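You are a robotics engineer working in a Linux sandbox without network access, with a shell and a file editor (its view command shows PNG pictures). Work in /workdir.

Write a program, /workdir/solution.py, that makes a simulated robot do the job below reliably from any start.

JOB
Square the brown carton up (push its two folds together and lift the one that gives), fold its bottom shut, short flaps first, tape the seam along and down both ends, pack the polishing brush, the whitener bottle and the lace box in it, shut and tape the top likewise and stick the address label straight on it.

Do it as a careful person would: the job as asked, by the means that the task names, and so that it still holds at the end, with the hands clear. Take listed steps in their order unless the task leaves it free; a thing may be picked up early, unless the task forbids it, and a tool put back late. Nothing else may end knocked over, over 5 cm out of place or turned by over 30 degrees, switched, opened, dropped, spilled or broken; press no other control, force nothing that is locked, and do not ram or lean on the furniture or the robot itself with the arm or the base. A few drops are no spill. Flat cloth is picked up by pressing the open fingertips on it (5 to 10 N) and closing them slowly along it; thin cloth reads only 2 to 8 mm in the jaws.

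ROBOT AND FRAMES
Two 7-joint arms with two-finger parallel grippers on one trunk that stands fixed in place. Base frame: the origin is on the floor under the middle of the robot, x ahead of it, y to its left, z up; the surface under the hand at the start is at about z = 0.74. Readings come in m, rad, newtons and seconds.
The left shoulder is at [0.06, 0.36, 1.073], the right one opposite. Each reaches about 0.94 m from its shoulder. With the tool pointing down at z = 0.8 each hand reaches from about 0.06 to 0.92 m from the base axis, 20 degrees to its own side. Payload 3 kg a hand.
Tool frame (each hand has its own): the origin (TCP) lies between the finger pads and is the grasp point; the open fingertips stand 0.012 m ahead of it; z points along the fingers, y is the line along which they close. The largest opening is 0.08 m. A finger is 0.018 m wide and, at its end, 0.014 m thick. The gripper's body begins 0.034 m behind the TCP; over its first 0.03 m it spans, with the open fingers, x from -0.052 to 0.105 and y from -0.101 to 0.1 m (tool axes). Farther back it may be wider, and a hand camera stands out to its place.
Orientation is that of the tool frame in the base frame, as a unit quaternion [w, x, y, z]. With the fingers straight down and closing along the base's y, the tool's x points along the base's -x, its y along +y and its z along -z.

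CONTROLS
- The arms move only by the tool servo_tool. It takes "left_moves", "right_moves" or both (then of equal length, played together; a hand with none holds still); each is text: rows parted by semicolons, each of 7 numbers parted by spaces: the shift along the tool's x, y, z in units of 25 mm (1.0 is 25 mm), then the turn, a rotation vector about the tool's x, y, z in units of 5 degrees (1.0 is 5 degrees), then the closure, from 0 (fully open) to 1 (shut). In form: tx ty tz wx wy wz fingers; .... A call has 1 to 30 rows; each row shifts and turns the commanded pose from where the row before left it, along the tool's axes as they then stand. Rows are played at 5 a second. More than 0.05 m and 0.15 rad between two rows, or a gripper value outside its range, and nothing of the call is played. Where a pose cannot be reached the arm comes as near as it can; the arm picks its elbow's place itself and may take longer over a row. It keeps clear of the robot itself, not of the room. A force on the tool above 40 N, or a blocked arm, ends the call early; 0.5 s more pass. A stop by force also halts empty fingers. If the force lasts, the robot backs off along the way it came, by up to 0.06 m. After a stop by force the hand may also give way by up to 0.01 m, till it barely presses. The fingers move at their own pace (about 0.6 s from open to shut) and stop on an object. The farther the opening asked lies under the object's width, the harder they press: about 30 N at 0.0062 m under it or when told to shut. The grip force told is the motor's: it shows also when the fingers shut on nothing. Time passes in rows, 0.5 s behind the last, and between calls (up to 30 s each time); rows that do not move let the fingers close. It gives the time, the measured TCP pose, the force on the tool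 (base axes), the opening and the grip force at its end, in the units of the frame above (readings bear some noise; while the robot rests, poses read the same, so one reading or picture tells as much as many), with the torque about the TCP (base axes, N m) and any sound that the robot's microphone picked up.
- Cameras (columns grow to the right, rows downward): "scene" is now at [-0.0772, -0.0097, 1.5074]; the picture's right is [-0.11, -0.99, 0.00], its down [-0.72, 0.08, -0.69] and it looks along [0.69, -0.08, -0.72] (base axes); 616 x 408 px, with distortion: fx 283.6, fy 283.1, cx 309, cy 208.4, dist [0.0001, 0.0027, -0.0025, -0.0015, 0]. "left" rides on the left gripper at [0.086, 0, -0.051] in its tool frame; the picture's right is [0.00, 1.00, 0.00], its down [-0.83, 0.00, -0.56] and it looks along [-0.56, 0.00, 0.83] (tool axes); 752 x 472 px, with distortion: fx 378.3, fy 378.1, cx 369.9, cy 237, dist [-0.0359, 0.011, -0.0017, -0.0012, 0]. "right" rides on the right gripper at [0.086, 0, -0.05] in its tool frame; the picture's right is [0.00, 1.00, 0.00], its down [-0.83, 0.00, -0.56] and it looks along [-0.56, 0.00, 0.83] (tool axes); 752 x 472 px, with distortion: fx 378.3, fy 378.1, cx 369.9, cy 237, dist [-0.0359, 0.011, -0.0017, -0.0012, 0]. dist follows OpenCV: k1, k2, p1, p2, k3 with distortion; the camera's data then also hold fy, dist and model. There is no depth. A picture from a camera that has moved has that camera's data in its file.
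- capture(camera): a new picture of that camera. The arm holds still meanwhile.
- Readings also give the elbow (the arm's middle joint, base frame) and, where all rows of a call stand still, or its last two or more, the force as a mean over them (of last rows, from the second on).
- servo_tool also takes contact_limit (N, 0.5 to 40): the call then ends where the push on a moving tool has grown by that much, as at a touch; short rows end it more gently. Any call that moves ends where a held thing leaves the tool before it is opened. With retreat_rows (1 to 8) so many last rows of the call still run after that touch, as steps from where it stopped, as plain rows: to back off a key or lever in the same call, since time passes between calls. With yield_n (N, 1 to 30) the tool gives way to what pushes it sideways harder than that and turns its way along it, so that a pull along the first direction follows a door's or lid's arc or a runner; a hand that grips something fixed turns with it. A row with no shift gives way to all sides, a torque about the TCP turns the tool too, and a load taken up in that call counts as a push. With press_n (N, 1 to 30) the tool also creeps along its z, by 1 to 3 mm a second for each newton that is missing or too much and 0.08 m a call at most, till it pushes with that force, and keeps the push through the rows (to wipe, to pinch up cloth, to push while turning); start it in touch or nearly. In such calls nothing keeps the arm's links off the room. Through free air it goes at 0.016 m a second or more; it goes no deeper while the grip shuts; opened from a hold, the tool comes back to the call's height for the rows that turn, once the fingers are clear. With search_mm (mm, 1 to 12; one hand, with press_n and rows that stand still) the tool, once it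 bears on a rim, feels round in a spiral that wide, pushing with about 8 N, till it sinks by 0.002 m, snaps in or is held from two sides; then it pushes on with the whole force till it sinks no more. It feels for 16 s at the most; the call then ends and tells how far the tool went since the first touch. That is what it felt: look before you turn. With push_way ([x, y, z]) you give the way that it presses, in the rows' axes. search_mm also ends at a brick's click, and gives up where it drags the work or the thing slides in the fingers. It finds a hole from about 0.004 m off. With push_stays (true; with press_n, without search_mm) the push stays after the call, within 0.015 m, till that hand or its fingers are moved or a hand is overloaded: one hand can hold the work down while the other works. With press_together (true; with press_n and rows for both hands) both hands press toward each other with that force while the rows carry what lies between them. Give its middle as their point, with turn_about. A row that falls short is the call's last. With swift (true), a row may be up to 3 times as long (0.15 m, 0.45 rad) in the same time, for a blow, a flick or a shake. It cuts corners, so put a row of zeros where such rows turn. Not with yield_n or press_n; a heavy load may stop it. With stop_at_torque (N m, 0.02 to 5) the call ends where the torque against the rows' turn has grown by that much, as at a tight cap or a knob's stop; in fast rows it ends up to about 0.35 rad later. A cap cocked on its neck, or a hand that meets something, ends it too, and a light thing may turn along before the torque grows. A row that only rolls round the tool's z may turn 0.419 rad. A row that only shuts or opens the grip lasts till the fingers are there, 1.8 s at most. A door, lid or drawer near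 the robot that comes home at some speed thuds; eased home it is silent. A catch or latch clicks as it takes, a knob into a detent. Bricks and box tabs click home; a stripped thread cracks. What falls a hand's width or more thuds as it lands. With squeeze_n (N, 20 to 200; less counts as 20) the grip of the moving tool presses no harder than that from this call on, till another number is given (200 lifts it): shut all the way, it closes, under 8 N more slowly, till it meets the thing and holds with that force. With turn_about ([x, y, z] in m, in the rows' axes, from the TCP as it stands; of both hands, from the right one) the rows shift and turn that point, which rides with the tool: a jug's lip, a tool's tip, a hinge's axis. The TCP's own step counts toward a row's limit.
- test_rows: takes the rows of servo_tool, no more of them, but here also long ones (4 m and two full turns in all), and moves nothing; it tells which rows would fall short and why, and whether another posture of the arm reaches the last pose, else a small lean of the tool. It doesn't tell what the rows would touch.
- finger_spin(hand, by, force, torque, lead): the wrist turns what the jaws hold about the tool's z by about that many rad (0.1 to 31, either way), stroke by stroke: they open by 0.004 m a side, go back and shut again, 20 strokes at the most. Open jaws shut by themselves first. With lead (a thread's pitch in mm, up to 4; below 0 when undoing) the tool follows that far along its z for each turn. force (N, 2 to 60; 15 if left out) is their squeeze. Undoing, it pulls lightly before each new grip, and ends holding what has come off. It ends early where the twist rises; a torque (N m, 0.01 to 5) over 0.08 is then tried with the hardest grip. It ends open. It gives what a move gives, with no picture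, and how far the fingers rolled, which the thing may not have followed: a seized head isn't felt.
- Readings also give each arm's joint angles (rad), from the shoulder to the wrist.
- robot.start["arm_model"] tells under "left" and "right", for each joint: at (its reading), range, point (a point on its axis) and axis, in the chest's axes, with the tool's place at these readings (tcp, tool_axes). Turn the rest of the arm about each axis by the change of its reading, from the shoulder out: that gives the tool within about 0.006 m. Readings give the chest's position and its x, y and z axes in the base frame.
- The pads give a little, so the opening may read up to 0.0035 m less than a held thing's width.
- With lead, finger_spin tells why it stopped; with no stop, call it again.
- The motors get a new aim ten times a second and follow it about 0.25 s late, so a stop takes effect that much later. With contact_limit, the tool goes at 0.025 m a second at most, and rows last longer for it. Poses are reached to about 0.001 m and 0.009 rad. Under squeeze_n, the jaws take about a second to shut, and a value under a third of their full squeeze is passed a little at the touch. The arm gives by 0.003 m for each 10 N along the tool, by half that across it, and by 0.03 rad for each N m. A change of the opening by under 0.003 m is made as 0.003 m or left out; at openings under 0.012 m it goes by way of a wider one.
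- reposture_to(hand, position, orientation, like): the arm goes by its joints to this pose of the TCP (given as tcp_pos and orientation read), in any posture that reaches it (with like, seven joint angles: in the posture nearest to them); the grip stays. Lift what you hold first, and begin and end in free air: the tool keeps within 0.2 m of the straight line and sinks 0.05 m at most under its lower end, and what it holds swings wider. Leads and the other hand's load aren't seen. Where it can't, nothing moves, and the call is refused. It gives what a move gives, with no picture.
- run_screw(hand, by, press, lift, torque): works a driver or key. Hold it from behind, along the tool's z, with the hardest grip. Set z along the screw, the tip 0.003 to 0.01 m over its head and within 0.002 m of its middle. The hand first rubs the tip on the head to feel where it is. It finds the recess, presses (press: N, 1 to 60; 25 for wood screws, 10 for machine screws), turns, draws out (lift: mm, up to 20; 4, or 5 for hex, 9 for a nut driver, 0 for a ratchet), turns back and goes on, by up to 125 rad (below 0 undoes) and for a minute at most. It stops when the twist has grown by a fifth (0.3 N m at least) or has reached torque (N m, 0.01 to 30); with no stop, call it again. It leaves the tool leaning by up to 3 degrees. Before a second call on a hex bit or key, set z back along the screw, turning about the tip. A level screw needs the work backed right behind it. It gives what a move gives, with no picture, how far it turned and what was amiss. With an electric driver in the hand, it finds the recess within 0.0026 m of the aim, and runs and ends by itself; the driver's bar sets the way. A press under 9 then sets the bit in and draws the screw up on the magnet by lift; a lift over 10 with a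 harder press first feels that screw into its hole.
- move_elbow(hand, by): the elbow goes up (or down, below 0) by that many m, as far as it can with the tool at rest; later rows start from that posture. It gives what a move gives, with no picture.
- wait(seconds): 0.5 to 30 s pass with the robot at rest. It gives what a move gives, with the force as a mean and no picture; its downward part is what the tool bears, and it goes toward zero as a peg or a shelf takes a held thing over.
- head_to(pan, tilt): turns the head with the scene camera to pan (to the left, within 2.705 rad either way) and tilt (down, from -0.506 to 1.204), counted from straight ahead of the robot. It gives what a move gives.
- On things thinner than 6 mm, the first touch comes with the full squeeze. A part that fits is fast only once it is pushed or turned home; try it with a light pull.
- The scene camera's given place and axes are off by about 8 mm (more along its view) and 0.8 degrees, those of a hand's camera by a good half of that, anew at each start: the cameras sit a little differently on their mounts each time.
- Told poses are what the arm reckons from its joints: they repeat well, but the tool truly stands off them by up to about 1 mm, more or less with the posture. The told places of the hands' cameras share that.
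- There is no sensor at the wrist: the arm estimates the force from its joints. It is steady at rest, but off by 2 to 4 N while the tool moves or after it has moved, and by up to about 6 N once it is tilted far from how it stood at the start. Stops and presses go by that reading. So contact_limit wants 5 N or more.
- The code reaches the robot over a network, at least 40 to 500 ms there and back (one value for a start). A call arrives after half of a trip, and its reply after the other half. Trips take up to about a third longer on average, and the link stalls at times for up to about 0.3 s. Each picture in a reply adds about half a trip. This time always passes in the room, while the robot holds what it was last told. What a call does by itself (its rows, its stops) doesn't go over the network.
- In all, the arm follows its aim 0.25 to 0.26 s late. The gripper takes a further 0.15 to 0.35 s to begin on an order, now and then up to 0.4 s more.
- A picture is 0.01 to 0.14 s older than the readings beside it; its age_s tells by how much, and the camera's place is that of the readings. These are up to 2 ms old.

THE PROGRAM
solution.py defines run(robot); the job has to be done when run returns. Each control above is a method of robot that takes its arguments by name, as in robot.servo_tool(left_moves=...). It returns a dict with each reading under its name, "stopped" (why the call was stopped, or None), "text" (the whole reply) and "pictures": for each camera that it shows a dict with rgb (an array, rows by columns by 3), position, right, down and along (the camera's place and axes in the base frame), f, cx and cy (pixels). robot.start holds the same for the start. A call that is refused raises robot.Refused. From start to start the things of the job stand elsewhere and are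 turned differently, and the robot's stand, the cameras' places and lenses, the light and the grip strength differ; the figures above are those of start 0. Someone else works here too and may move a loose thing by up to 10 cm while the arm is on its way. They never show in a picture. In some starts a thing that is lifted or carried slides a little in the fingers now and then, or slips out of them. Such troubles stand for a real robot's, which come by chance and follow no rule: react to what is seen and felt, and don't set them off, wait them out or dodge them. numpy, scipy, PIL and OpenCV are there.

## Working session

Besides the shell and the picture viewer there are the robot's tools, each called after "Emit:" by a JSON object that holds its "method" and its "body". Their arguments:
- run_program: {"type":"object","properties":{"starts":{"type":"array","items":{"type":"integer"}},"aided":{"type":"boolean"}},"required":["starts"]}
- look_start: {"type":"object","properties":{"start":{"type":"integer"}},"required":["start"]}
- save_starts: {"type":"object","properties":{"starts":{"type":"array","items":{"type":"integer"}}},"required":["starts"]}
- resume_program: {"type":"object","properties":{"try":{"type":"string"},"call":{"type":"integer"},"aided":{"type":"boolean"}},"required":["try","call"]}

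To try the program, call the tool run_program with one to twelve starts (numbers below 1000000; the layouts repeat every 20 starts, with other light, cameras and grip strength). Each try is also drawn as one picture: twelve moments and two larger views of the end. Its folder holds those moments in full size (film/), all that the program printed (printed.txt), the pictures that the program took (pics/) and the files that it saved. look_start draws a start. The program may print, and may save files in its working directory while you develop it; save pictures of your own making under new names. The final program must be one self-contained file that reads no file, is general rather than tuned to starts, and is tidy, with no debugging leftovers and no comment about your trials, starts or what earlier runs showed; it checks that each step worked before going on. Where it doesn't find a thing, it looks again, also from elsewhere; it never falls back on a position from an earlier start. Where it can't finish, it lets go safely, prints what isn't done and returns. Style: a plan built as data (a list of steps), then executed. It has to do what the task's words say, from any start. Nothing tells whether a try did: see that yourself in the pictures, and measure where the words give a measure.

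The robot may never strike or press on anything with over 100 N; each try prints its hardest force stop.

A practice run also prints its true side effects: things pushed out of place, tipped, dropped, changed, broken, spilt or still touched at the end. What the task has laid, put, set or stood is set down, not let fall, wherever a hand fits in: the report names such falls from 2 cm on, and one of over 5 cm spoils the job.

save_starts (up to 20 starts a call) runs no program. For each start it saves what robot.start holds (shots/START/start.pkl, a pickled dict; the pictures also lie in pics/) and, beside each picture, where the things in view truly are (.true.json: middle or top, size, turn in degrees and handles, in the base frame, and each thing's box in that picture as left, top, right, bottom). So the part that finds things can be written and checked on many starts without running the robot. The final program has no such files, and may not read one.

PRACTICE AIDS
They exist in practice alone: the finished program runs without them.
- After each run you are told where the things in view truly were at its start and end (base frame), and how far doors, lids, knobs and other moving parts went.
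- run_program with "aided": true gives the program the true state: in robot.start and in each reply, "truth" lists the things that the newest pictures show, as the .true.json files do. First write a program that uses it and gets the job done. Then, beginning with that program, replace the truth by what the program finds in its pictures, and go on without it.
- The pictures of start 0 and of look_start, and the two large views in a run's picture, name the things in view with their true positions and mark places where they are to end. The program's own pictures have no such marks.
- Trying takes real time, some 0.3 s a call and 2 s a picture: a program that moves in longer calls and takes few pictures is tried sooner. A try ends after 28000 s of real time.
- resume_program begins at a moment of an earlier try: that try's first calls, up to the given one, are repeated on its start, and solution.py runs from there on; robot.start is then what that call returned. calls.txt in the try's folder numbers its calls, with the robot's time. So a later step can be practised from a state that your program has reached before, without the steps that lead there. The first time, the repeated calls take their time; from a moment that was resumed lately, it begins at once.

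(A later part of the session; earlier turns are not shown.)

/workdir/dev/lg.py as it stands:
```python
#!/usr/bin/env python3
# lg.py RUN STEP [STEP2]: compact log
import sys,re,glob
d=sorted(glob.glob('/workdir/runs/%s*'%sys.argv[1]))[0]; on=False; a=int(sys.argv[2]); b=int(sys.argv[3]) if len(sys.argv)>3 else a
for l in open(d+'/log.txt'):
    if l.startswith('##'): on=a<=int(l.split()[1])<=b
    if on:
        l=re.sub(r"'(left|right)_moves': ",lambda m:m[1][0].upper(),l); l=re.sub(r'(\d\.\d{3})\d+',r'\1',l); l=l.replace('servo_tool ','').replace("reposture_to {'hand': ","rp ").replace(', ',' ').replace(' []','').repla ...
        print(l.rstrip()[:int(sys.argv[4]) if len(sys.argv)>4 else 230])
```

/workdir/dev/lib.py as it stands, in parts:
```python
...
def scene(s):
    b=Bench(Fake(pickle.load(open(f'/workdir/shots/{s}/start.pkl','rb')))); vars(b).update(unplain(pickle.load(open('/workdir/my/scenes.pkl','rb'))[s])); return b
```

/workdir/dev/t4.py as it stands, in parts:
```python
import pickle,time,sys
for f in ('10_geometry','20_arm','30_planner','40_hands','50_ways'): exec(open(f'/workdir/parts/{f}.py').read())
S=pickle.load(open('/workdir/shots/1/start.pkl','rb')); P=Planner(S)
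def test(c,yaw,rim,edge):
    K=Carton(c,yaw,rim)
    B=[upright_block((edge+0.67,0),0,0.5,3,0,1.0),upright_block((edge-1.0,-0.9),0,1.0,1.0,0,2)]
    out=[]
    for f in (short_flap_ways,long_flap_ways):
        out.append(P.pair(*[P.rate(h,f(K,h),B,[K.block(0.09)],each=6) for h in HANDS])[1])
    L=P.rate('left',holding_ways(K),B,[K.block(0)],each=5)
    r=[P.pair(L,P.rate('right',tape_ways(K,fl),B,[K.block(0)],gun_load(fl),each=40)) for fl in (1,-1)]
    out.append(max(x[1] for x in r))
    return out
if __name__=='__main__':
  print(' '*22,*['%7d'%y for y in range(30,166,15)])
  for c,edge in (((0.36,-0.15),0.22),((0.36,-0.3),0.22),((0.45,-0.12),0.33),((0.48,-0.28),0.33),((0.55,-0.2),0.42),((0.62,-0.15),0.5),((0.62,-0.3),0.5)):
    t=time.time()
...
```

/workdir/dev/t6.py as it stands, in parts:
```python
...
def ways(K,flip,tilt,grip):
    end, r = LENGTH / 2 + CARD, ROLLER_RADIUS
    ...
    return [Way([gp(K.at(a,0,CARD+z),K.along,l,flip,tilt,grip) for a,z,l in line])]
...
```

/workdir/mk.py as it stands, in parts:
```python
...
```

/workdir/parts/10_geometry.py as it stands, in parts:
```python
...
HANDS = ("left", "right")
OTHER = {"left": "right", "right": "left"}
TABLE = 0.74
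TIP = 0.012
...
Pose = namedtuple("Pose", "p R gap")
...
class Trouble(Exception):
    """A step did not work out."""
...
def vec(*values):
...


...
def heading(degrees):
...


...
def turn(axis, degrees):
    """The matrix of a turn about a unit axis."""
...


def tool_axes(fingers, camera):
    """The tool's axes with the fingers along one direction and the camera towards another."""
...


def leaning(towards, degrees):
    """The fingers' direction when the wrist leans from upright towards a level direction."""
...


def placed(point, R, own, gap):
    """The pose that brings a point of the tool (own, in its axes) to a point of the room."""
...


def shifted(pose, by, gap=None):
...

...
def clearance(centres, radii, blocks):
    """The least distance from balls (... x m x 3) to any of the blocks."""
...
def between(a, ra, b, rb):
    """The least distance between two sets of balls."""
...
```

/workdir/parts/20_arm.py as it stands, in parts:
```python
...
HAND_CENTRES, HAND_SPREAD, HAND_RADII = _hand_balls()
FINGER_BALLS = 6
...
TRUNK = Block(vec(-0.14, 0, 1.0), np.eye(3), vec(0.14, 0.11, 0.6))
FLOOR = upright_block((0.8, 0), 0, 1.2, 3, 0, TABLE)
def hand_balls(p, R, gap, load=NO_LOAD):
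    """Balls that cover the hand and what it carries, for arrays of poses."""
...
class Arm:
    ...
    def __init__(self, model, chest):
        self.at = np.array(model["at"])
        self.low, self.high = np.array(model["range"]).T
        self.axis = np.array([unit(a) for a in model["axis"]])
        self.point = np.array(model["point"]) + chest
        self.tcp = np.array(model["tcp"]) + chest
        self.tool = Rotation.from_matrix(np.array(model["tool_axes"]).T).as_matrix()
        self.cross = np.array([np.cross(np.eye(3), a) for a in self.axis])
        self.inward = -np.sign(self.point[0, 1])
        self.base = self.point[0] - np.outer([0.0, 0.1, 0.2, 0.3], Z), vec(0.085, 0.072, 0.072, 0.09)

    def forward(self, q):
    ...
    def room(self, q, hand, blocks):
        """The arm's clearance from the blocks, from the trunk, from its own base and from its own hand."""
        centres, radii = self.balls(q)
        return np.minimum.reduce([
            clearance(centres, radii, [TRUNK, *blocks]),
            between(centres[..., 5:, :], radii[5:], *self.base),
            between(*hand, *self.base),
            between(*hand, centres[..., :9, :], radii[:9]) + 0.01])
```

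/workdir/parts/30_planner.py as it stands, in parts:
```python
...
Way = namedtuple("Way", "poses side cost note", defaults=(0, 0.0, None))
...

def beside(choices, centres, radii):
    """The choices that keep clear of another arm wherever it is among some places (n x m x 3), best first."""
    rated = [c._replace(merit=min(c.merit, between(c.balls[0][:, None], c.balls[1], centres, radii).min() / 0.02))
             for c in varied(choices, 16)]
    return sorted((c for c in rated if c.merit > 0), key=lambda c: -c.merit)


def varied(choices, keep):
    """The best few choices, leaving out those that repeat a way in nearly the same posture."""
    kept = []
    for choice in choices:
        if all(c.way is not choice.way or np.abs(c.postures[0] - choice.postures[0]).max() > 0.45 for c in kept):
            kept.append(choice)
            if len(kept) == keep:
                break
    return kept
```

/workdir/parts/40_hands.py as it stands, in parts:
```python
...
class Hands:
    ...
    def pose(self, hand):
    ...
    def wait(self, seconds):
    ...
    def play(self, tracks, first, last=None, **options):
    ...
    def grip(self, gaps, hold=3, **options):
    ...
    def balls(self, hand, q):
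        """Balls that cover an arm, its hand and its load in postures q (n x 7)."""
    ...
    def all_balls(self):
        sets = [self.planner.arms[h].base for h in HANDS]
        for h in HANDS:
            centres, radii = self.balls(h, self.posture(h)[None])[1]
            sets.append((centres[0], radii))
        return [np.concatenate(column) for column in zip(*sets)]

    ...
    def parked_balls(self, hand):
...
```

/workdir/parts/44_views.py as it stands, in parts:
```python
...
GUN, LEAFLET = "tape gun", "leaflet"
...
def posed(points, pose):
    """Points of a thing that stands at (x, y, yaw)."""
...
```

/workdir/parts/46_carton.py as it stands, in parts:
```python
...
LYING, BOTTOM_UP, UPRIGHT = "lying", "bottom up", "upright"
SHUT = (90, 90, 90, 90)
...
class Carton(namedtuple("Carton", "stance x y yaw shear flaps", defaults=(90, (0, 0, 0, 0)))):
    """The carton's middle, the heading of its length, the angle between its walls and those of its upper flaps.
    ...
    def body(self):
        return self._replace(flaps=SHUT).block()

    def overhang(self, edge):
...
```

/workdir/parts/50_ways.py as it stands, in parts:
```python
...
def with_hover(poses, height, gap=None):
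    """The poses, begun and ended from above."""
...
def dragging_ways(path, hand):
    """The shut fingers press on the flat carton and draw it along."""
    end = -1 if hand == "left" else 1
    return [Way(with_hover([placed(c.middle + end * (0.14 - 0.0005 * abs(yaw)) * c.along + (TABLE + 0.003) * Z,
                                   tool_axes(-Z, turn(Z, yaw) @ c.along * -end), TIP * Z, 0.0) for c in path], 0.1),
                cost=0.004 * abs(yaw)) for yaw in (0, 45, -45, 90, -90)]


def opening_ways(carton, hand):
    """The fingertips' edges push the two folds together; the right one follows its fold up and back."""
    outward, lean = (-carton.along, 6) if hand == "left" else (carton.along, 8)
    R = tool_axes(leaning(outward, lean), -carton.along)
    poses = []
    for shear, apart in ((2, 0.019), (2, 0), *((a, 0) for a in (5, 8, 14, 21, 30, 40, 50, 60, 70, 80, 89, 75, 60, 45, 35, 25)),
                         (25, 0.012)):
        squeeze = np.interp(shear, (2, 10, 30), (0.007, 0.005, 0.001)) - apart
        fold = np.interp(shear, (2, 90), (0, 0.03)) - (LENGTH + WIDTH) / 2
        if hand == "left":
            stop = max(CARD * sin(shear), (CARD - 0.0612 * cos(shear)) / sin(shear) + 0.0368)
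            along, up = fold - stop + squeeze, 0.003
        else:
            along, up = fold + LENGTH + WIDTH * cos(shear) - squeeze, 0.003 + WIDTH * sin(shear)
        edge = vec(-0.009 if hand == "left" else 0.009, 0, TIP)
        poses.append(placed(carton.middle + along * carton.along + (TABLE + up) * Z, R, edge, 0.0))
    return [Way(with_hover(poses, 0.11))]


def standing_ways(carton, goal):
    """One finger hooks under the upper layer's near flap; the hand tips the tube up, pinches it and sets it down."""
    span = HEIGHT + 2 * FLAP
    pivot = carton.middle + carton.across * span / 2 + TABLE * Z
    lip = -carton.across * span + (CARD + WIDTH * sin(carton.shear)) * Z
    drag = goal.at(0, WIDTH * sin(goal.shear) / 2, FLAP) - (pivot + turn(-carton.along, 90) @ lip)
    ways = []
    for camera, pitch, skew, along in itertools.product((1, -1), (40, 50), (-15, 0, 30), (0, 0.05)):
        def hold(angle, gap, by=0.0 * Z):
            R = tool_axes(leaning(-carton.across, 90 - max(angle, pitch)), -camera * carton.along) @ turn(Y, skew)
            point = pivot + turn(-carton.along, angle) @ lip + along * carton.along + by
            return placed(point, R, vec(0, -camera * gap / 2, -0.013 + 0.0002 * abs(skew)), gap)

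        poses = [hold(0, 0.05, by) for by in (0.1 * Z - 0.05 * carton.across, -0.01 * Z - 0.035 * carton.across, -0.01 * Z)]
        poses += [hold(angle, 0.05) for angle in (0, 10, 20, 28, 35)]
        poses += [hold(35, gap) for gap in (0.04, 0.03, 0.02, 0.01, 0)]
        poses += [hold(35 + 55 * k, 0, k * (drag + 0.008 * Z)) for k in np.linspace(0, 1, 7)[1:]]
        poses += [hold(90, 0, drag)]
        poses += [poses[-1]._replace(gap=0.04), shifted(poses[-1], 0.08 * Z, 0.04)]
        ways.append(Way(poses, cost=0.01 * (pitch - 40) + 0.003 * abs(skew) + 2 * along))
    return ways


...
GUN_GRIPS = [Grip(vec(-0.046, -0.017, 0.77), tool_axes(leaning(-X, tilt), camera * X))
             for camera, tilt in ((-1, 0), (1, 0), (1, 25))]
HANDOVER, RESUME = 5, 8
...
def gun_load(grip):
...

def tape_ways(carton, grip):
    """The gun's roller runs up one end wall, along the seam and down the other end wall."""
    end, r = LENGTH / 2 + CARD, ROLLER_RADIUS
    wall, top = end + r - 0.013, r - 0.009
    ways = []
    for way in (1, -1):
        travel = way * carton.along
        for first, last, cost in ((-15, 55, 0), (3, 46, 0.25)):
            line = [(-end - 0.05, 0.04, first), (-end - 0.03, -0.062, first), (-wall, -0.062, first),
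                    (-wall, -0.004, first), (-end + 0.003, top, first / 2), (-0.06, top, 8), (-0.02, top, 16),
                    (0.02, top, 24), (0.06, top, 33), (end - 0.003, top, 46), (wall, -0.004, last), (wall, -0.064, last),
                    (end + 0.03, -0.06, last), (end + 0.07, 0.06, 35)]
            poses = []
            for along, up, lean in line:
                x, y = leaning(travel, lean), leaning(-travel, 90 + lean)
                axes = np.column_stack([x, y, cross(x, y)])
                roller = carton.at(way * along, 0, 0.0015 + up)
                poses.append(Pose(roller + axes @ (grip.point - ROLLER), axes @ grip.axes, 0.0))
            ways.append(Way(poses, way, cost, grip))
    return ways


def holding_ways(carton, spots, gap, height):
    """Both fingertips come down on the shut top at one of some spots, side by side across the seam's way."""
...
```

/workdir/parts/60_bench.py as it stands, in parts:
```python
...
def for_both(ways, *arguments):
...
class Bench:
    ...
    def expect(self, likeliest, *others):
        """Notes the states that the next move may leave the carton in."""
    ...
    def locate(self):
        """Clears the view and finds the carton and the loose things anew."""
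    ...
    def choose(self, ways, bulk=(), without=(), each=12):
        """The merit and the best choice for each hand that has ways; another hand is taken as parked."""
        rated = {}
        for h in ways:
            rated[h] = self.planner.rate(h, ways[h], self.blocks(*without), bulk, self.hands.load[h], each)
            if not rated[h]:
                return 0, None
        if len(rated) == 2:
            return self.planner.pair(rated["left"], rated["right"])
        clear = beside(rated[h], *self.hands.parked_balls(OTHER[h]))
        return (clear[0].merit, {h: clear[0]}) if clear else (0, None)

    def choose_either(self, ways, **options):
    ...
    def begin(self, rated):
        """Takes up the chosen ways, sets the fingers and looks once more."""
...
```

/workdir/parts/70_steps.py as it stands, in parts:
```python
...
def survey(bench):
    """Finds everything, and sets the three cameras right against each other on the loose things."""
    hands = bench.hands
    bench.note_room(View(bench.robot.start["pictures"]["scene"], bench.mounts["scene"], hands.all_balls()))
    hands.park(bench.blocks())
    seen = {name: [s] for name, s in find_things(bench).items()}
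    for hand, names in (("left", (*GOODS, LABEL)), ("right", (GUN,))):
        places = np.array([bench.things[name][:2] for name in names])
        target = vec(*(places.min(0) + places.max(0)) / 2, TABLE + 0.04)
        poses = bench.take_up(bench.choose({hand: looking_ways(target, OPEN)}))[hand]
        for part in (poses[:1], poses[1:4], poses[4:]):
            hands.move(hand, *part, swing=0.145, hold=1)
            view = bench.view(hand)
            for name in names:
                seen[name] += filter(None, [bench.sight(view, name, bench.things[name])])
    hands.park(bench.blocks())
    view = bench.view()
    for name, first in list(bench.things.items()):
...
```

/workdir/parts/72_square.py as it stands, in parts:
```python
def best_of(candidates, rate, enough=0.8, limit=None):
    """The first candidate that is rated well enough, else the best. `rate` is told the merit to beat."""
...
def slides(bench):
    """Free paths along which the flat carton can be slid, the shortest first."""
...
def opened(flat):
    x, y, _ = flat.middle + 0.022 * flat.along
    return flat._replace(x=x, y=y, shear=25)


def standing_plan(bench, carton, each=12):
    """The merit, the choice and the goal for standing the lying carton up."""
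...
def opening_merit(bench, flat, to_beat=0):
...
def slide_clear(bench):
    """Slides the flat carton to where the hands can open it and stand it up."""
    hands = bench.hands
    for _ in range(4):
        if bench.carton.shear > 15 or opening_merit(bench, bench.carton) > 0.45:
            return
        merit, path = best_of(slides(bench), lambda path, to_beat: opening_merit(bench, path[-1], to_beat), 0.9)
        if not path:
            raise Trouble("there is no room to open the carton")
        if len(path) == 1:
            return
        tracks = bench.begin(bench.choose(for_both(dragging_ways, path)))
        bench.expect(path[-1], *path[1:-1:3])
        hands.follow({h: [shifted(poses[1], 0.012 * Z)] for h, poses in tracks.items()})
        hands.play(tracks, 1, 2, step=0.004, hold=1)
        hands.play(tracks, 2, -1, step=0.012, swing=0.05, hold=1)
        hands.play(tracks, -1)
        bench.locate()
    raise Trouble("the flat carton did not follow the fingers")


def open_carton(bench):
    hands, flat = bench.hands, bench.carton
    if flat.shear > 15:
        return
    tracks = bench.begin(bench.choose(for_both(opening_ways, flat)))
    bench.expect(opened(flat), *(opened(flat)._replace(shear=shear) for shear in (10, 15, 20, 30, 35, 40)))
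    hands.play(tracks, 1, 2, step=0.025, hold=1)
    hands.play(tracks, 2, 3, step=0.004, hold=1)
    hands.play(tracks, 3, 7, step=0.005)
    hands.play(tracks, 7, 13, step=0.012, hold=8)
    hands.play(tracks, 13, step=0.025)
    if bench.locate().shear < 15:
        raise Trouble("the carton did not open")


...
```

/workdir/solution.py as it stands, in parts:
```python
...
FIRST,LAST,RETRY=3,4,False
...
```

Emit:
{"method": "resume_program", "body": {"try": "032_start5", "call": 50, "aided": true}}

```text
start 5: the program ran to its end; ended at 127 s after 11 calls; force stops 0; side effects: none; picture: runs/033_start5/film.png
truly, at the start (base frame, m): brown carton middle [0.514, -0.248, 0.742], turned -89.0 degrees; polishing brush middle [0.385, -0.021, 0.759], turned -164.0 degrees; brown carton inside top [0.469, -0.249, 0.828], turned -89.0 degrees; whitener bottle middle [0.37, 0.09, 0.775], turned -24.0 degrees; lace box middle [0.462, 0.131, 0.755], turned 178.0 degrees; address label middle [0.523, -0.015, 0.815], turned -87.0 degrees; label feeder middle [0.549, -0.013, 0.777], turned -87.0 degrees; brown carton back bottom flap middle [0.423, -0.42, 0.752], turned to 0.0 degrees (shut 90.0, open 0.0); brown carton front bottom flap middle [0.42, -0.25, 0.742], turned to 0.0 degrees (shut 90.0, open 0.0); brown carton left bottom flap middle [0.423, -0.215, 0.749], turned to 0.0 degrees (shut 90.0, open 0.0); brown carton back wall middle [0.517, -0.418, 0.752], turned to 178.0 degrees (shut 90.0, open 0.0); brown carton left wall middle [0.513, -0.213, 0.749], turned to 2.0 degrees (shut 90.0, open 0.0); brown carton back top flap middle [0.61, -0.416, 0.752], turned to 0.0 degrees (shut 90.0, open 0.0); brown carton front top flap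 middle [0.608, -0.247, 0.742], turned to 0.0 degrees (shut 90.0, open 0.0); brown carton left top flap middle [0.603, -0.212, 0.749], turned to 0.0 degrees (shut 90.0, open 0.0); steel rod middle [0.505, 0.302, 0.762], turned 0.0 degrees
truly, at the end (base frame, m): brown carton middle [0.391, -0.258, 0.742], turned -63.0 degrees; polishing brush middle [0.385, -0.021, 0.759], turned -164.0 degrees; whitener bottle middle [0.37, 0.09, 0.775], turned -24.0 degrees; lace box middle [0.462, 0.131, 0.755], turned 178.0 degrees; address label middle [0.523, -0.015, 0.815], turned -87.0 degrees; brown carton back bottom flap middle [0.379, -0.442, 0.807], turned to 0.0 degrees (shut 90.0, open 0.0); brown carton back wall middle [0.463, -0.4, 0.807], turned to 158.9 degrees (shut 90.0, open 0.0); brown carton left bottom flap middle [0.292, -0.262, 0.776], turned to 0.0 degrees (shut 90.0, open 0.0); brown carton left wall middle [0.373, -0.222, 0.776], turned to 21.1 degrees (shut 90.0, open 0.0); brown carton front bottom flap middle [0.308, -0.301, 0.742], turned to 0.0 degrees (shut 90.0, open 0.0); brown carton right bottom flap middle [0.402, -0.477, 0.772], turned to -0.0 degrees (shut 90.0, open 0.0); brown carton back top flap middle [0.547, -0.357, 0.807], turned to 0.0 degrees (shut 90.0, open 0.0); brown carton left top flap middle [0.453, -0.181, 0.776], turned to 0.0 degrees (shut 90.0, open 0.0); brown carton front top flap middle [0.475, -0.216, 0.742], turned to 0.0 degrees (shut 90.0, open 0.0); label feeder middle [0.549, -0.013, 0.777], turned -87.0 degrees; red tape gun middle [0.577, -0.651, 0.769], turned 8.0 degrees
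truly, parts that move: brown carton back bottom flap turns from 90 (shut) to 0 (open) degrees: 0 at the start, 0 to 0 on the way, 0 at the end; brown carton front bottom flap turns from 90 (shut) to 0 (open) degrees: 0 at the start, 0 to 0 on the way, 0 at the end; brown carton left bottom flap turns from 90 (shut) to 0 (open) degrees: 0 at the start, 0 to 0 on the way, 0 at the end; brown carton back wall turns from 90 (shut) to 0 (open) degrees: 178 at the start, 104 to 178 on the way, 158.9 at the end; brown carton left wall turns from 90 (shut) to 0 (open) degrees: 2 at the start, 2 to 76 on the way, 21.1 at the end; brown carton back top flap turns from 90 (shut) to 0 (open) degrees: 0 at the start, 0 to 0 on the way, 0 at the end; brown carton front top flap turns from 90 (shut) to 0 (open) degrees: 0 at the start, 0 to 0 on the way, 0 at the end; brown carton left top flap turns from 90 (shut) to 0 (open) degrees: 0 at the start, 0 to 0 on the way, 0 at the end
left 0.43242690574419734 [ 0.978  0.959  0.68   1.314 -1.554  1.189 -2.279] Pose(p=array([ 0.278, -0.403,  0.923]), R=array([[ 0.107, -0.682,  0.723],
       [-0.918, -0.348, -0.193],
       [ 0.383, -0.643, -0.663]]), gap=0.05)
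[array([ 0.978,  0.959,  0.68 ,  1.314, -1.554,  1.189, -2.279])]
0.1 [ 0.564 -0.018  1.098] 0.112 ok 0.007841173348571373
0.2 [ 0.551 -0.07   1.082] 0.072 ok 0.009604896104451865
0.3 [ 0.533 -0.121  1.065] 0.043 ok 0.006407344156677763
0.4 [ 0.509 -0.171  1.047] 0.036 ok 0.004124333511859923
0.5 [ 0.48  -0.219  1.028] 0.054 ok 0.013987759738870342
0.6 [ 0.447 -0.264  1.008] 0.071 ok 0.0311853116866444
0.7 [ 0.409 -0.305  0.988] 0.081 ok 0.05038286363441846
0.8 [ 0.368 -0.342  0.967] 0.067 ok 0.0305804155821926
0.9 [ 0.324 -0.375  0.945] 0.028 it found no way there; nothing moved
1.0 [ 0.278 -0.403  0.923] -0.001 it found no way there; nothing moved
3 probe t=126 real 8 cpu 0 lying 0.4208 -0.3262 yaw -63.0 sh 23.5 fl [0. 0. 0. 0.] | [0.391, -0.258, 0.742] -63.0/0 LW=21
```

```bash
cd /workdir && cat > dev/sub.py <<'E'
import os; os.chdir('/workdir')
def sub(p,a,b,n=1):
    import glob
    p=glob.glob('parts/%s*'%p)[0] if '/' not in p else p
    s=open(p).read(); assert a in s,(p,a); assert n==0 or s.count(a)==n,(p,s.count(a),a); open(p,'w').write(s.replace(a,b))
E
python3 - <<'E'
exec(open('/workdir/dev/sub.py').read())
sub('20','''        self.base = self.point[0] - np.outer([0.0, 0.1, 0.2, 0.3], Z), vec(0.085, 0.072, 0.072, 0.09)
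''','''        column = self.point[0] - np.outer([0.0, 0.1, 0.2, 0.3], Z)
        self.bases = np.vstack([column, column * (1, -1, 1)]), np.tile((0.085, 0.072, 0.072, 0.09), 2)
''')
sub('20','*self.base)','*self.bases)',2)
sub('20','from its own base and from its own hand','from both arms\' bases and from its own hand')
sub('40','sets = [self.planner.arms[h].base for h in HANDS]','sets = [self.planner.arms["left"].bases]')
sub('50','(TABLE + 0.003) * Z,\n','(TABLE + 0.008 + 0.002 * end) * Z,\n')
sub('72','hands.play(tracks, 7, 13, step=0.012, hold=8)\n    hands.play(tracks, 13, step','hands.play(tracks, 7, 14, step=0.012, hold=8)\n    hands.play(tracks, 14, step')
sub('50','(2, 90), (0, 0.03))','(2, 90), (0, 0.02))')
sub('72','flat.middle + 0.022 * flat.along\n    return flat._replace(x=x, y=y, shear=25)','flat.middle - 0.003 * flat.along\n    return flat._replace(x=x, y=y, shear=22)')
E
cat > dev/f2.py <<'E'
exec(open('/workdir/dev/lib.py').read())
for s in map(int,sys.argv[1:]):
    b=scene(s); c0=b.carton; t0=time.time()
    m,path=best_of(slides(b),lambda path,tb:opening_merit(b,path[-1],tb),0.8)
    if path:
        c=path[-1]; p=standing_plan(b,opened(c)); print(s,'edge %.2f'%b.edge,'%.2f'%m,np.round([c.x-b.edge,c.x-c0.x,c.y-c0.y,c.yaw,c.yaw-c0.yaw,len(path)],3),list(p[1]),'%.2f'%p[0],'drag %.2f'%b.choose(for_both(dragging_ways,path))[0],'t %.0f'%(time.time()-t0),flush=True)
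    else: print(s,'none','t %.0f'%(time.time()-t0),flush=True)
E
cat > dev/par.sh <<'E'
#!/bin/bash
# par.sh script [layouts] : run on all layouts in two processes
f=$1; shift; L=(${@:-$(seq 0 19)}); A=(); B=()
for i in "${!L[@]}"; do if ((i%2)); then B+=(${L[$i]}); else A+=(${L[$i]}); fi; done
export OMP_NUM_THREADS=1 OPENBLAS_NUM_THREADS=1
(timeout 550 python3 $f ${A[@]} > /workdir/my/a.txt 2>&1 & timeout 550 python3 $f ${B[@]} > /workdir/my/b.txt 2>&1; wait); cat /workdir/my/a.txt /workdir/my/b.txt | sed 's/np.float64//g' | sort -s -n -k1,1
E
chmod +x dev/par.sh; dev/par.sh dev/f2.py
```

```text
0 edge 0.38 0.83 [  0.112  -0.015  -0.015 -84.534  10.      3.   ] ['left'] 0.78 drag 1.16 t 2
1 edge 0.29 0.83 [  0.162  -0.03   -0.015 -99.06  -10.      3.   ] ['left'] 1.36 drag 1.09 t 3
2 edge 0.24 1.01 [   0.237   -0.06    -0.06  -109.607  -10.       5.   ] ['left'] 1.20 drag 0.99 t 1
3 edge 0.24 0.98 [  0.171  -0.03    0.03  -40.872  50.     11.   ] ['right'] 1.13 drag 1.21 t 6
4 edge 0.24 0.88 [  0.159  -0.03    0.015 -69.643  20.      5.   ] ['left'] 1.24 drag 1.22 t 7
5 edge 0.29 0.92 [   0.227    0.      -0.03  -117.677  -30.       7.   ] ['right'] 0.99 drag 0.00 t 7
6 edge 0.38 0.80 [   0.182   -0.015   -0.03  -101.819   10.       3.   ] ['right'] 0.88 drag 1.13 t 2
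7 edge 0.29 1.04 [  0.148   0.      0.    -66.476   0.      1.   ] ['left'] 1.17 drag 1.36 t 1
8 edge 0.24 0.94 [  0.205  -0.03    0.015 -48.589  70.     15.   ] ['right'] 0.95 drag 1.09 t 13
9 none t 4
10 edge 0.24 1.02 [  0.176  -0.075   0.03  -36.555  45.     14.   ] ['right'] 1.03 drag 1.26 t 4
11 edge 0.39 0.92 [  0.205   0.      0.    -98.78    0.      1.   ] ['right'] 1.11 drag 0.95 t 1
12 edge 0.24 0.84 [  0.184   0.045   0.    -95.021   5.      4.   ] ['left'] 1.29 drag 0.28 t 7
13 edge 0.24 0.82 [  0.197   0.015   0.    -84.253   0.      2.   ] ['left'] 1.04 drag 1.22 t 1
14 edge 0.39 0.82 [  0.134  -0.03    0.015 -93.308  10.      3.   ] ['left'] 0.75 drag 1.06 t 6
15 edge 0.29 1.04 [  0.169   0.03    0.06  -40.684  60.     13.   ] ['right'] 1.04 drag 0.77 t 8
16 edge 0.24 1.03 [  0.188   0.     -0.015 -30.551  50.     13.   ] ['right'] 1.11 drag 1.28 t 9
17 edge 0.29 0.90 [  0.193   0.      0.    -94.165  -5.      2.   ] ['left'] 1.35 drag 1.23 t 2
18 edge 0.24 0.84 [  0.2     0.      0.    -70.352  -5.      2.   ] ['left'] 1.07 drag 1.34 t 1
19 edge 0.48 0.91 [  0.173  -0.015   0.    -98.645  10.      3.   ] ['right'] 1.20 drag 0.00 t 2
```

```bash
cd /workdir && python3 - <<'E'
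exec(open('/workdir/dev/sub.py').read())
s=open('parts/50_ways.py').read()
old=s[s.index('    return [Way(with_hover([placed(c.middle + end * (0.14'):s.index('def opening_ways')]
sub('50',old,'''    ways = []
    for yaw, nearer in itertools.product((0, 45, -45, 90, -90), (0, 0.07)):
        spots = [c.middle + end * (0.14 - 0.0005 * abs(yaw)) * c.along - nearer * c.across for c in path]
        poses = [placed(spot + (TABLE + 0.008 + 0.002 * end) * Z, tool_axes(-Z, -end * heading(c.yaw + yaw)), TIP * Z, 0.0)
                 for spot, c in zip(spots, path)]
        ways.append(Way(with_hover(poses, 0.08), cost=0.003 * abs(yaw) + 2 * nearer))
    return ways


''')
sub('72','''        merit, path = best_of(slides(bench), lambda path, to_beat: opening_merit(bench, path[-1], to_beat), 0.9)
''','''        merit, path = best_of(slides(bench), rate, 0.9)
''')
sub('72','''    hands = bench.hands
    for _ in range(4):
        if bench.carton.shear > 15 or''','''    hands = bench.hands

    def rate(path, to_beat):
        merit = opening_merit(bench, path[-1], to_beat)
        return min(merit, 2 * bench.choose(for_both(dragging_ways, path), each=4)[0]) if merit > to_beat else 0

    for _ in range(4):
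        if bench.carton.shear > 15 or''')
E
./mk.py from 032 1 5
```

```text
runs/032_start5 35.2 ['21 35.2 s reposture_to\n']
```

Emit:
{"method": "resume_program", "body": {"try": "032_start5", "call": 21, "aided": true}}

```text
start 5: the program ran to its end; ended at 183 s after 53 calls; force stops 0; side effects: none; picture: runs/034_start5/film.png
truly, at the start (base frame, m): brown carton middle [0.514, -0.248, 0.742], turned -89.0 degrees; polishing brush middle [0.385, -0.021, 0.759], turned -164.0 degrees; brown carton inside top [0.469, -0.249, 0.828], turned -89.0 degrees; whitener bottle middle [0.37, 0.09, 0.775], turned -24.0 degrees; lace box middle [0.462, 0.131, 0.755], turned 178.0 degrees; address label middle [0.523, -0.015, 0.815], turned -87.0 degrees; label feeder middle [0.549, -0.013, 0.777], turned -87.0 degrees; brown carton back bottom flap middle [0.423, -0.42, 0.752], turned to 0.0 degrees (shut 90.0, open 0.0); brown carton front bottom flap middle [0.42, -0.25, 0.742], turned to 0.0 degrees (shut 90.0, open 0.0); brown carton left bottom flap middle [0.423, -0.215, 0.749], turned to 0.0 degrees (shut 90.0, open 0.0); brown carton back wall middle [0.517, -0.418, 0.752], turned to 178.0 degrees (shut 90.0, open 0.0); brown carton left wall middle [0.513, -0.213, 0.749], turned to 2.0 degrees (shut 90.0, open 0.0); brown carton back top flap middle [0.61, -0.416, 0.752], turned to 0.0 degrees (shut 90.0, open 0.0); brown carton front top flap middle [0.608, -0.247, 0.742], turned to 0.0 degrees (shut 90.0, open 0.0); brown carton left top flap middle [0.603, -0.212, 0.749], turned to 0.0 degrees (shut 90.0, open 0.0); steel rod middle [0.505, 0.302, 0.762], turned 0.0 degrees
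truly, at the end (base frame, m): brown carton middle [0.44, -0.323, 0.876], turned -53.0 degrees; polishing brush middle [0.385, -0.021, 0.759], turned -164.0 degrees; brown carton inside top [0.51, -0.271, 0.921], turned -53.0 degrees; whitener bottle middle [0.37, 0.09, 0.775], turned -24.0 degrees; lace box middle [0.462, 0.131, 0.755], turned 178.0 degrees; address label middle [0.523, -0.015, 0.815], turned -87.0 degrees; brown carton front bottom flap middle [0.44, -0.323, 0.97], turned to 0.0 degrees (shut 90.0, open 0.0); brown carton right bottom flap middle [0.582, -0.369, 0.966], turned to -0.1 degrees (shut 90.0, open 0.0); brown carton left bottom flap middle [0.437, -0.173, 0.966], turned to 0.0 degrees (shut 90.0, open 0.0); brown carton back bottom flap middle [0.579, -0.218, 0.97], turned to -0.9 degrees (shut 90.0, open 0.0); brown carton right wall middle [0.583, -0.368, 0.876], turned to 90.3 degrees (shut 90.0, open 0.0); brown carton left wall middle [0.437, -0.173, 0.876], turned to 90.3 degrees (shut 90.0, open 0.0); brown carton back wall middle [0.579, -0.218, 0.876], turned to 89.7 degrees (shut 90.0, open 0.0); brown carton front top flap middle [0.441, -0.323, 0.783], turned to 1.4 degrees (shut 90.0, open 0.0); brown carton right top flap middle [0.582, -0.368, 0.787], turned to 0.5 degrees (shut 90.0, open 0.0); steel rod middle [0.505, 0.404, 0.762], turned 0.0 degrees
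truly, parts that move: brown carton back bottom flap turns from 90 (shut) to 0 (open) degrees: 0 at the start, -5.3 to 0.1 on the way, -0.9 at the end; brown carton front bottom flap turns from 90 (shut) to 0 (open) degrees: 0 at the start, 0 to 0 on the way, 0 at the end; brown carton left bottom flap turns from 90 (shut) to 0 (open) degrees: 0 at the start, -0.9 to 1.1 on the way, 0 at the end; brown carton back wall turns from 90 (shut) to 0 (open) degrees: 178 at the start, 45 to 178 on the way, 89.7 at the end; brown carton left wall turns from 90 (shut) to 0 (open) degrees: 2 at the start, 2 to 135 on the way, 90.3 at the end; brown carton back top flap turns from 90 (shut) to 0 (open) degrees: 0 at the start, -3.2 to 0.1 on the way, 0.1 at the end; brown carton front top flap turns from 90 (shut) to 0 (open) degrees: 0 at the start, 0 to 3 on the way, 1.4 at the end; brown carton left top flap turns from 90 (shut) to 0 (open) degrees: 0 at the start, -1.6 to 0 on the way, -1.3 at the end
1 slide the flat carton  t=89 real 58 cpu 27 lying 0.4385 -0.3301 yaw -52.8 sh 2.1 fl [-0.  0.  0.  0.] | [0.393, -0.264, 0.742] -54.0/0 
2 open the carton t=125 real 33 cpu 2 lying 0.4360 -0.3227 yaw -51.5 sh 23.2 fl [0. 0. 0. 0.] | [0.393, -0.264, 0.742] -53.0/0 
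3 stand it bottom up t=150 real 23 cpu 2 bottom up 0.5084 -0.2462 yaw -52.8 sh 32.6 fl [3. 1. 4. 5.] | [0.429, -0.222, 0.876] -52.0/90 LW=30
4 square it t=183 real 37 cpu 2 bottom up 0.5087 -0.2690 yaw -53.4 sh 89.0 fl [3. 1. 1. 3.] | [0.44, -0.323, 0.876] -53.0/90 LW=90
```

```bash
cd /workdir
python3 - <<'E'
exec(open('/workdir/dev/sub.py').read())
s=open('parts/30_planner.py').read()
old=s[s.index('def beside('):s.index('def varied(')]
sub('30',old,'''def beside(choices, centres, radii):
    """The merit and the best of the choices, given another arm that may be at any of some places (n x m x 3)."""
    best = (0, None)
    for choice in choices:
        if choice.merit <= best[0]:
            break
        room = between(choice.balls[0][:, None], choice.balls[1], centres, radii).min()
        best = max(best, (min(choice.merit, room / 0.02), choice), key=lambda rated: rated[0])
    return best


''')
sub('60','''        clear = beside(rated[h], *self.hands.parked_balls(OTHER[h]))
        return (clear[0].merit, {h: clear[0]}) if clear else (0, None)
''','''        merit, choice = beside(rated[h], *self.hands.parked_balls(OTHER[h]))
        return merit, choice and {h: choice}
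''')
sub('46','''        return self._replace(flaps=SHUT).block()
''','''        """The block of the standing carton without its upper flaps and its rim."""
        block = self._replace(flaps=SHUT).block()
        return block._replace(centre=block.centre - 0.012 * Z)
''')
sub('50','''def tape_ways(carton, grip):''','''def fetching_ways(pose, grip):
    """The hand comes down on a thing that stands at a pose."""
    hold = Pose(posed(grip.point, pose), turn(Z, pose[2]) @ grip.axes, 0.06)
    return [Way([shifted(hold, 0.11 * Z), hold], note=grip)]


def tape_ways(carton, grip):''')
E
cat > parts/74_shut.py <<'E'


def fold_short_flaps(bench):
    hands, carton = bench.hands, bench.carton
    if min(carton.flaps[1::2]) > 82:
        return
    tracks = bench.begin(bench.choose(for_both(short_flap_ways, carton), bulk=[carton.body()]))
    bench.expect(*(carton._replace(flaps=(carton.flaps[0], angle, carton.flaps[2], angle)) for angle in (96, 84, 72, 108)))
    hands.play(tracks, 1, 2, step=0.025)
    hands.play(tracks, 2, 8, step=0.01)
    hands.play(tracks, 8, 9, step=0.004)
    hands.wait(6)
    hands.play(tracks, 9, step=0.025)
    if min(bench.locate().flaps[1::2]) < 82:
        raise Trouble("the short flaps do not stay down")


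def fold_long_flaps(bench):
    hands, carton = bench.hands, bench.carton
    if min(carton.flaps[::2]) > 36:
        return
    tracks = bench.begin(bench.choose(for_both(long_flap_ways, carton), bulk=[carton.body()]))
    bench.expect(*(carton._replace(flaps=(angle, 90, angle, 90)) for angle in (48, 38, 58, 25)))
    hands.play(tracks, 1, 3, step=0.02)
    hands.play(tracks, 3, 8, step=0.008)
    hands.wait(5)
    hands.play(tracks, 8, step=0.02)
    if min(bench.locate().flaps[::2]) < 36:
        raise Trouble("the long flaps do not stay folded")


def usable_grips(bench):
    return [grip for grip in GUN_GRIPS
            if bench.choose({"right": fetching_ways(bench.things[GUN], grip)}, without=[GUN])[0] > 0.4]


def tape_plan(bench, carton, grips, each=12, to_beat=0):
    """The merit, the gun's way, and the other hand's ways to hold the carton ahead of the gun and behind it."""
    shut, blocks = carton._replace(flaps=SHUT), bench.blocks(GUN)
    guns = [choice for grip in grips
            for choice in bench.planner.rate("right", tape_ways(shut, grip), blocks, [shut.block()], gun_load(grip), each)]
    holds, best = {}, (to_beat, None)
    for gun in varied(sorted(guns, key=lambda choice: -choice.merit), 8):
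        way, (centres, radii) = gun.way.side, gun.balls
        rated = [(gun.merit, gun)]
        for phase, ways in ((slice(HANDOVER + 1), holding_ways(shut, [(way * 0.1, 0), (way * 0.07, 0)], 0.06, 0.1)),
                            (slice(RESUME, None), holding_ways(shut, [(-way * 0.09, 0), (-way * 0.05, 0)], 0.06, 0.06))):
            if min(merit for merit, _ in rated) > best[0]:
                if (way, len(rated)) not in holds:
                    holds[way, len(rated)] = bench.planner.rate("left", ways, blocks, [shut.block()], each=each // 3 + 1)
                rated.append(beside(holds[way, len(rated)], centres[phase], radii))
        merits, choices = zip(*rated)
        if min(merits) > best[0]:
            best = min(merits), choices
    return best if best[1] else (0, None)


def shutting_merit(bench, carton, grips, to_beat):
    merit = tape_plan(bench, carton, grips, 6, to_beat)[0]
    for ways in (short_flap_ways, long_flap_ways):
        if merit > to_beat:
            merit = min(merit, bench.choose(for_both(ways, carton), bulk=[carton.body()], each=4)[0])
    return merit
E
cat > dev/f4.py <<'E'
exec(open('/workdir/dev/lib.py').read())
for s in map(int,sys.argv[1:]):
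    b=scene(s); t0=time.time(); G=usable_grips(b)
    for st in (BOTTOM_UP,UPRIGHT):
        c0=Carton(st,b.edge+0.2,b.carton.y,-90); R=[]
        for x in np.arange(0.11,0.33,0.05):
          for y in np.arange(-0.15,0.21,0.07):
            for yaw in range(-180,0,20):
                c=c0._replace(x=b.edge+x,y=c0.y+y,yaw=yaw)
                if c.overhang(b.edge)>-0.005 or c.room(b.blocks())<0.02: continue
                m,ch=tape_plan(b,c,G,5,0.3)
                R.append((round(m,2),round(x,2),round(c.y,2),yaw,ch and (ch[0].way.side,ch[0].way.cost,[g is ch[0].way.note for g in GUN_GRIPS].index(True))))
        R.sort(key=lambda r:-r[0])
        print(s,st[:2],'e%.2f'%b.edge,len(G),'n',len(R),sum(r[0]>0.3 for r in R),sum(r[0]>0.7 for r in R),R[:3],'t %.0f'%(time.time()-t0),flush=True)
E
dev/par.sh dev/f4.py 0 2 3 5 9 11 12 19
```

```text
0 bo e0.38 3 n 87 0 0 [(0, (0.16), (-0.46), -180, None), (0, (0.16), (-0.46), -160, None), (0, (0.16), (-0.46), -140, None)] t 5
0 up e0.38 3 n 88 0 0 [(0, (0.16), (-0.46), -180, None), (0, (0.16), (-0.46), -160, None), (0, (0.16), (-0.46), -140, None)] t 9
2 bo e0.24 3 n 81 0 0 [(0, (0.16), (-0.37), -180, None), (0, (0.16), (-0.37), -160, None), (0, (0.16), (-0.37), -140, None)] t 5
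2 up e0.24 3 n 81 0 0 [(0, (0.16), (-0.37), -180, None), (0, (0.16), (-0.37), -160, None), (0, (0.16), (-0.37), -140, None)] t 9
3 bo e0.24 3 n 91 0 0 [(0, (0.16), (-0.47), -180, None), (0, (0.16), (-0.47), -160, None), (0, (0.16), (-0.47), -140, None)] t 5
3 up e0.24 3 n 90 0 0 [(0, (0.16), (-0.47), -180, None), (0, (0.16), (-0.47), -160, None), (0, (0.16), (-0.47), -140, None)] t 10
5 bo e0.29 3 n 123 0 0 [(0, (0.16), (-0.48), -180, None), (0, (0.16), (-0.48), -160, None), (0, (0.16), (-0.48), -140, None)] t 8
5 up e0.29 3 n 123 0 0 [(0, (0.16), (-0.48), -180, None), (0, (0.16), (-0.48), -160, None), (0, (0.16), (-0.48), -140, None)] t 15
9 bo e0.24 3 n 54 0 0 [(0, (0.16), (-0.36), -180, None), (0, (0.16), (-0.36), -160, None), (0, (0.16), (-0.36), -140, None)] t 3
9 up e0.24 3 n 54 0 0 [(0, (0.16), (-0.36), -180, None), (0, (0.16), (-0.36), -160, None), (0, (0.16), (-0.36), -140, None)] t 6
11 bo e0.39 3 n 124 0 0 [(0, (0.16), (-0.47), -180, None), (0, (0.16), (-0.47), -160, None), (0, (0.16), (-0.47), -140, None)] t 6
11 up e0.39 3 n 127 0 0 [(0, (0.16), (-0.47), -180, None), (0, (0.16), (-0.47), -160, None), (0, (0.16), (-0.47), -140, None)] t 12
12 bo e0.24 3 n 64 0 0 [(0, (0.16), (-0.4), -160, None), (0, (0.16), (-0.4), -140, None), (0, (0.16), (-0.4), -100, None)] t 4
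12 up e0.24 3 n 63 0 0 [(0, (0.16), (-0.4), -160, None), (0, (0.16), (-0.4), -140, None), (0, (0.16), (-0.4), -100, None)] t 7
19 bo e0.48 3 n 95 0 0 [(0, (0.16), (-0.48), -180, None), (0, (0.16), (-0.48), -160, None), (0, (0.16), (-0.48), -140, None)] t 4
19 up e0.48 3 n 95 0 0 [(0, (0.16), (-0.48), -180, None), (0, (0.16), (-0.48), -160, None), (0, (0.16), (-0.48), -140, None)] t 8
```

```bash
cd /workdir && cat > dev/f5.py <<'E'
exec(open('/workdir/dev/lib.py').read())
b=scene(1); c=Carton(BOTTOM_UP,0.47,-0.12,-45,90,SHUT); B=b.blocks(GUN)
for gi,g in enumerate(GUN_GRIPS):
    for w in tape_ways(c,g):
        p=np.array([q.p for q in w.poses]); R=np.array([q.R for q in w.poses])
        ce,ra=hand_balls(p,R,np.zeros(len(p)),gun_load(g)); body=slice(FINGER_BALLS,len(HAND_RADII))
        ch=b.planner.rate('right',[w],B,[c.block()],gun_load(g),24)
        print(gi,w.side,w.cost,'%.3f %.3f'%(clearance(ce,ra,[TRUNK,*B]).min(),clearance(ce[:,body],ra[body],[FLOOR,c.block()]).min()),len(ch),ch and round(ch[0].merit,2),'det',round(np.linalg.det(R[0])),R[0][:,2])
for way in (1,-1):
    ch=b.planner.rate('left',holding_ways(c,[(way*.1,0),(way*.07,0)],0.06,0.1),B,[c.block()]); print(len(ch),ch and ch[0].merit)
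E
python3 dev/f5.py; cat dev/t6.py | head -60
```

```text
0 1 0 0.030 0.053 0 [] det 1 [0.612 0.612 0.   ]
0 1 0.25 0.096 0.067 0 [] det 1 [0.703 0.703 0.   ]
0 -1 0 0.059 0.053 0 [] det 1 [-0.612 -0.612  0.   ]
0 -1 0.25 0.082 0.067 0 [] det 1 [-0.703 -0.703  0.   ]
1 1 0 0.030 -0.001 0 [] det 1 [0.612 0.612 0.   ]
1 1 0.25 0.096 0.013 0 [] det 1 [0.703 0.703 0.   ]
1 -1 0 0.059 -0.001 0 [] det 1 [-0.612 -0.612  0.   ]
1 -1 0.25 0.082 0.013 0 [] det 1 [-0.703 -0.703  0.   ]
2 1 0 0.001 0.032 0 [] det 1 [ 0.632  0.478 -0.408]
2 1 0.25 0.076 0.047 0 [] det 1 [ 0.622  0.653 -0.422]
2 -1 0 0.080 0.032 0 [] det 1 [-0.632 -0.478 -0.408]
2 -1 0.25 0.133 0.047 0 [] det 1 [-0.622 -0.653 -0.422]
83 1.381751413446202
135 1.39816098552621
exec(open('/workdir/dev/t4.py').read().split("if __name__")[0])
def gun_in_tool(flip,tilt):
    return np.diag([flip*-1.0,flip,-1.0])@turn(Y,-tilt).T
def load(flip,tilt,grip):
    balls = [(vec(0.036, 0.011, 0) + 0.028 * heading(a), 0.031) for a in range(0, 360, 60)]
    balls += [(vec(x, -0.017, 0), 0.02) for x in (-0.138,)]
    return np.array([gun_in_tool(flip,tilt) @ (c - grip) for c, _ in balls]), np.array([r for _, r in balls])
def gp(roller,travel,lean,flip,tilt,grip):
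    x, y = -Z * cos(lean) - travel * sin(lean), Z * sin(lean) - travel * cos(lean)
    axes = np.column_stack([x, y, cross(x, y)])
    return Pose(roller + axes @ (grip - ROLLER), axes @ gun_in_tool(flip,tilt).T, 0.0)
def ways(K,flip,tilt,grip):
    end, r = LENGTH / 2 + CARD, ROLLER_RADIUS
    line=[(-end-0.03,0.02,3),(-end-0.025,-0.055,3),(-end,r,3),(-0.06,r,5),(0,r,15),(0.06,r,30),(end,r,45),(end+r+0.02,-0.055,45),(end+0.05,0.03,35)]
    return [Way([gp(K.at(a,0,CARD+z),K.along,l,flip,tilt,grip) for a,z,l in line])]
if __name__=='__main__':
  print(gun_in_tool(-1,25).T[:,2])
  for flip,tilt,gx in ((1,0,-0.048),(-1,0,-0.048),(-1,25,-0.05),(-1,45,-0.125)):
    grip=vec(gx,-0.017,0)
    print('flip',flip,'tilt',tilt,'   travel 0..345 step 15;  bottom | top')
    for edge in (0.22,0.35,0.5):
      B=[upright_block((edge+0.71,0),0,0.5,3,0,1.0),upright_block((edge-1.0,-0.9),0,1.0,1.0,0,2)]
      for c in ((edge+0.13,-0.1),(edge+0.13,-0.3),(edge+0.26,-0.1),(edge+0.26,-0.3)):
        o=[]
        for rim in (0.927,0.8445):
            W=[]
            s=''
            for yaw in range(0,360,15):
                K=Carton(c,yaw,rim)
                C=P.rate('right',ways(K,flip,tilt,grip),B,[K.block(0)],load(flip,tilt,grip),each=50)
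                s+=str(min(9,int(10*C[0].merit))) if C else '.'
            o.append(s)
        print('  %.2f (%.2f,%.2f)'%(edge,*c),*o,sep='  ')
```

```bash
cd /workdir && python3 - <<'E'
exec(open('/workdir/dev/sub.py').read())
sub('50','leaning(-travel, 90 + lean)','leaning(travel, 90 + lean)')
E
python3 dev/f5.py; dev/par.sh dev/f4.py 0 2 3 5 9 11 12 19 | sed 's/(\(-\?0\.[0-9]*\))/\1/g'
```

```text
0 1 0 -0.053 0.080 0 [] det 1 [-0.707 -0.707  0.   ]
0 1 0.25 -0.032 0.071 0 [] det 1 [-0.707 -0.707  0.   ]
0 -1 0 0.048 0.080 0 [] det 1 [0.707 0.707 0.   ]
0 -1 0.25 0.058 0.071 0 [] det 1 [0.707 0.707 0.   ]
1 1 0 -0.053 0.038 0 [] det 1 [-0.707 -0.707  0.   ]
1 1 0.25 -0.032 0.022 0 [] det 1 [-0.707 -0.707  0.   ]
1 -1 0 0.048 0.038 0 [] det 1 [0.707 0.707 0.   ]
1 -1 0.25 0.058 0.022 0 [] det 1 [0.707 0.707 0.   ]
2 1 0 -0.030 0.063 0 [] det 1 [-0.564 -0.718 -0.408]
2 1 0.25 0.003 0.051 0 [] det 1 [-0.656 -0.625 -0.422]
2 -1 0 0.005 0.063 0 [] det 1 [ 0.564  0.718 -0.408]
2 -1 0.25 0.028 0.051 0 [] det 1 [ 0.656  0.625 -0.422]
84 1.379608842900916
147 1.3981289499477088
0 bo e0.38 3 n 87 1 0 [(0.37, 0.16, -0.18, -160, (1, 0.25, 1)), (0, 0.16, -0.46, -180, None), (0, 0.16, -0.46, -160, None)] t 5
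0 up e0.38 3 n 88 1 1 [(0.72, 0.16, -0.18, -160, (1, 0.25, 0)), (0, 0.16, -0.46, -180, None), (0, 0.16, -0.46, -160, None)] t 8
2 bo e0.24 3 n 81 5 2 [(0.72, 0.16, -0.3, -140, (1, 0.25, 0)), (0.72, 0.26, -0.16, -140, (1, 0.25, 2)), (0.63, 0.26, -0.23, -140, (1, 0.25, 2))] t 5
2 up e0.24 3 n 81 4 0 [(0.68, 0.16, -0.23, -140, (1, 0.25, 0)), (0.67, 0.21, -0.3, -140, (1, 0.25, 2)), (0.33, 0.16, -0.3, -140, (1, 0.25, 0))] t 9
3 bo e0.24 3 n 91 1 0 [(0.45, 0.21, -0.26, -140, (1, 0.25, 2)), (0, 0.16, -0.47, -180, None), (0, 0.16, -0.47, -160, None)] t 5
3 up e0.24 3 n 90 2 0 [(0.46, 0.16, -0.26, -140, (1, 0.25, 1)), (0.43, 0.16, -0.33, -140, (1, 0.25, 1)), (0, 0.16, -0.47, -180, None)] t 9
5 bo e0.29 3 n 123 1 0 [(0.33, 0.21, -0.27, -140, (1, 0.25, 1)), (0, 0.16, -0.48, -180, None), (0, 0.16, -0.48, -160, None)] t 8
5 up e0.29 3 n 123 1 1 [(0.77, 0.21, -0.27, -160, (1, 0.25, 0)), (0, 0.16, -0.48, -180, None), (0, 0.16, -0.48, -160, None)] t 16
9 bo e0.24 3 n 54 4 1 [(0.88, 0.16, -0.22, -120, (1, 0.25, 2)), (0.5, 0.16, -0.22, -140, (1, 0.25, 0)), (0.41, 0.21, -0.29, -140, (1, 0.25, 2))] t 3
9 up e0.24 3 n 54 2 1 [(0.74, 0.21, -0.22, -120, (1, 0.25, 2)), (0.57, 0.16, -0.29, -120, (1, 0.25, 2)), (0, 0.16, -0.36, -180, None)] t 5
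11 bo e0.39 3 n 124 0 0 [(0, 0.16, -0.47, -180, None), (0, 0.16, -0.47, -160, None), (0, 0.16, -0.47, -140, None)] t 6
11 up e0.39 3 n 127 1 1 [(0.96, 0.16, -0.19, -160, (1, 0.25, 0)), (0, 0.16, -0.47, -180, None), (0, 0.16, -0.47, -160, None)] t 12
12 bo e0.24 3 n 64 4 2 [(0.85, 0.16, -0.19, -120, (1, 0.25, 2)), (0.76, 0.16, -0.26, -120, (1, 0.25, 2)), (0.7, 0.21, -0.19, -120, (1, 0.25, 2))] t 3
12 up e0.24 3 n 63 2 1 [(0.9, 0.16, -0.26, -120, (1, 0.25, 2)), (0.7, 0.16, -0.19, -120, (1, 0.25, 2)), (0, 0.16, -0.4, -160, None)] t 6
19 bo e0.48 3 n 95 0 0 [(0, 0.16, -0.48, -180, None), (0, 0.16, -0.48, -160, None), (0, 0.16, -0.48, -140, None)] t 5
19 up e0.48 3 n 95 0 0 [(0, 0.16, -0.48, -180, None), (0, 0.16, -0.48, -160, None), (0, 0.16, -0.48, -140, None)] t 8
```

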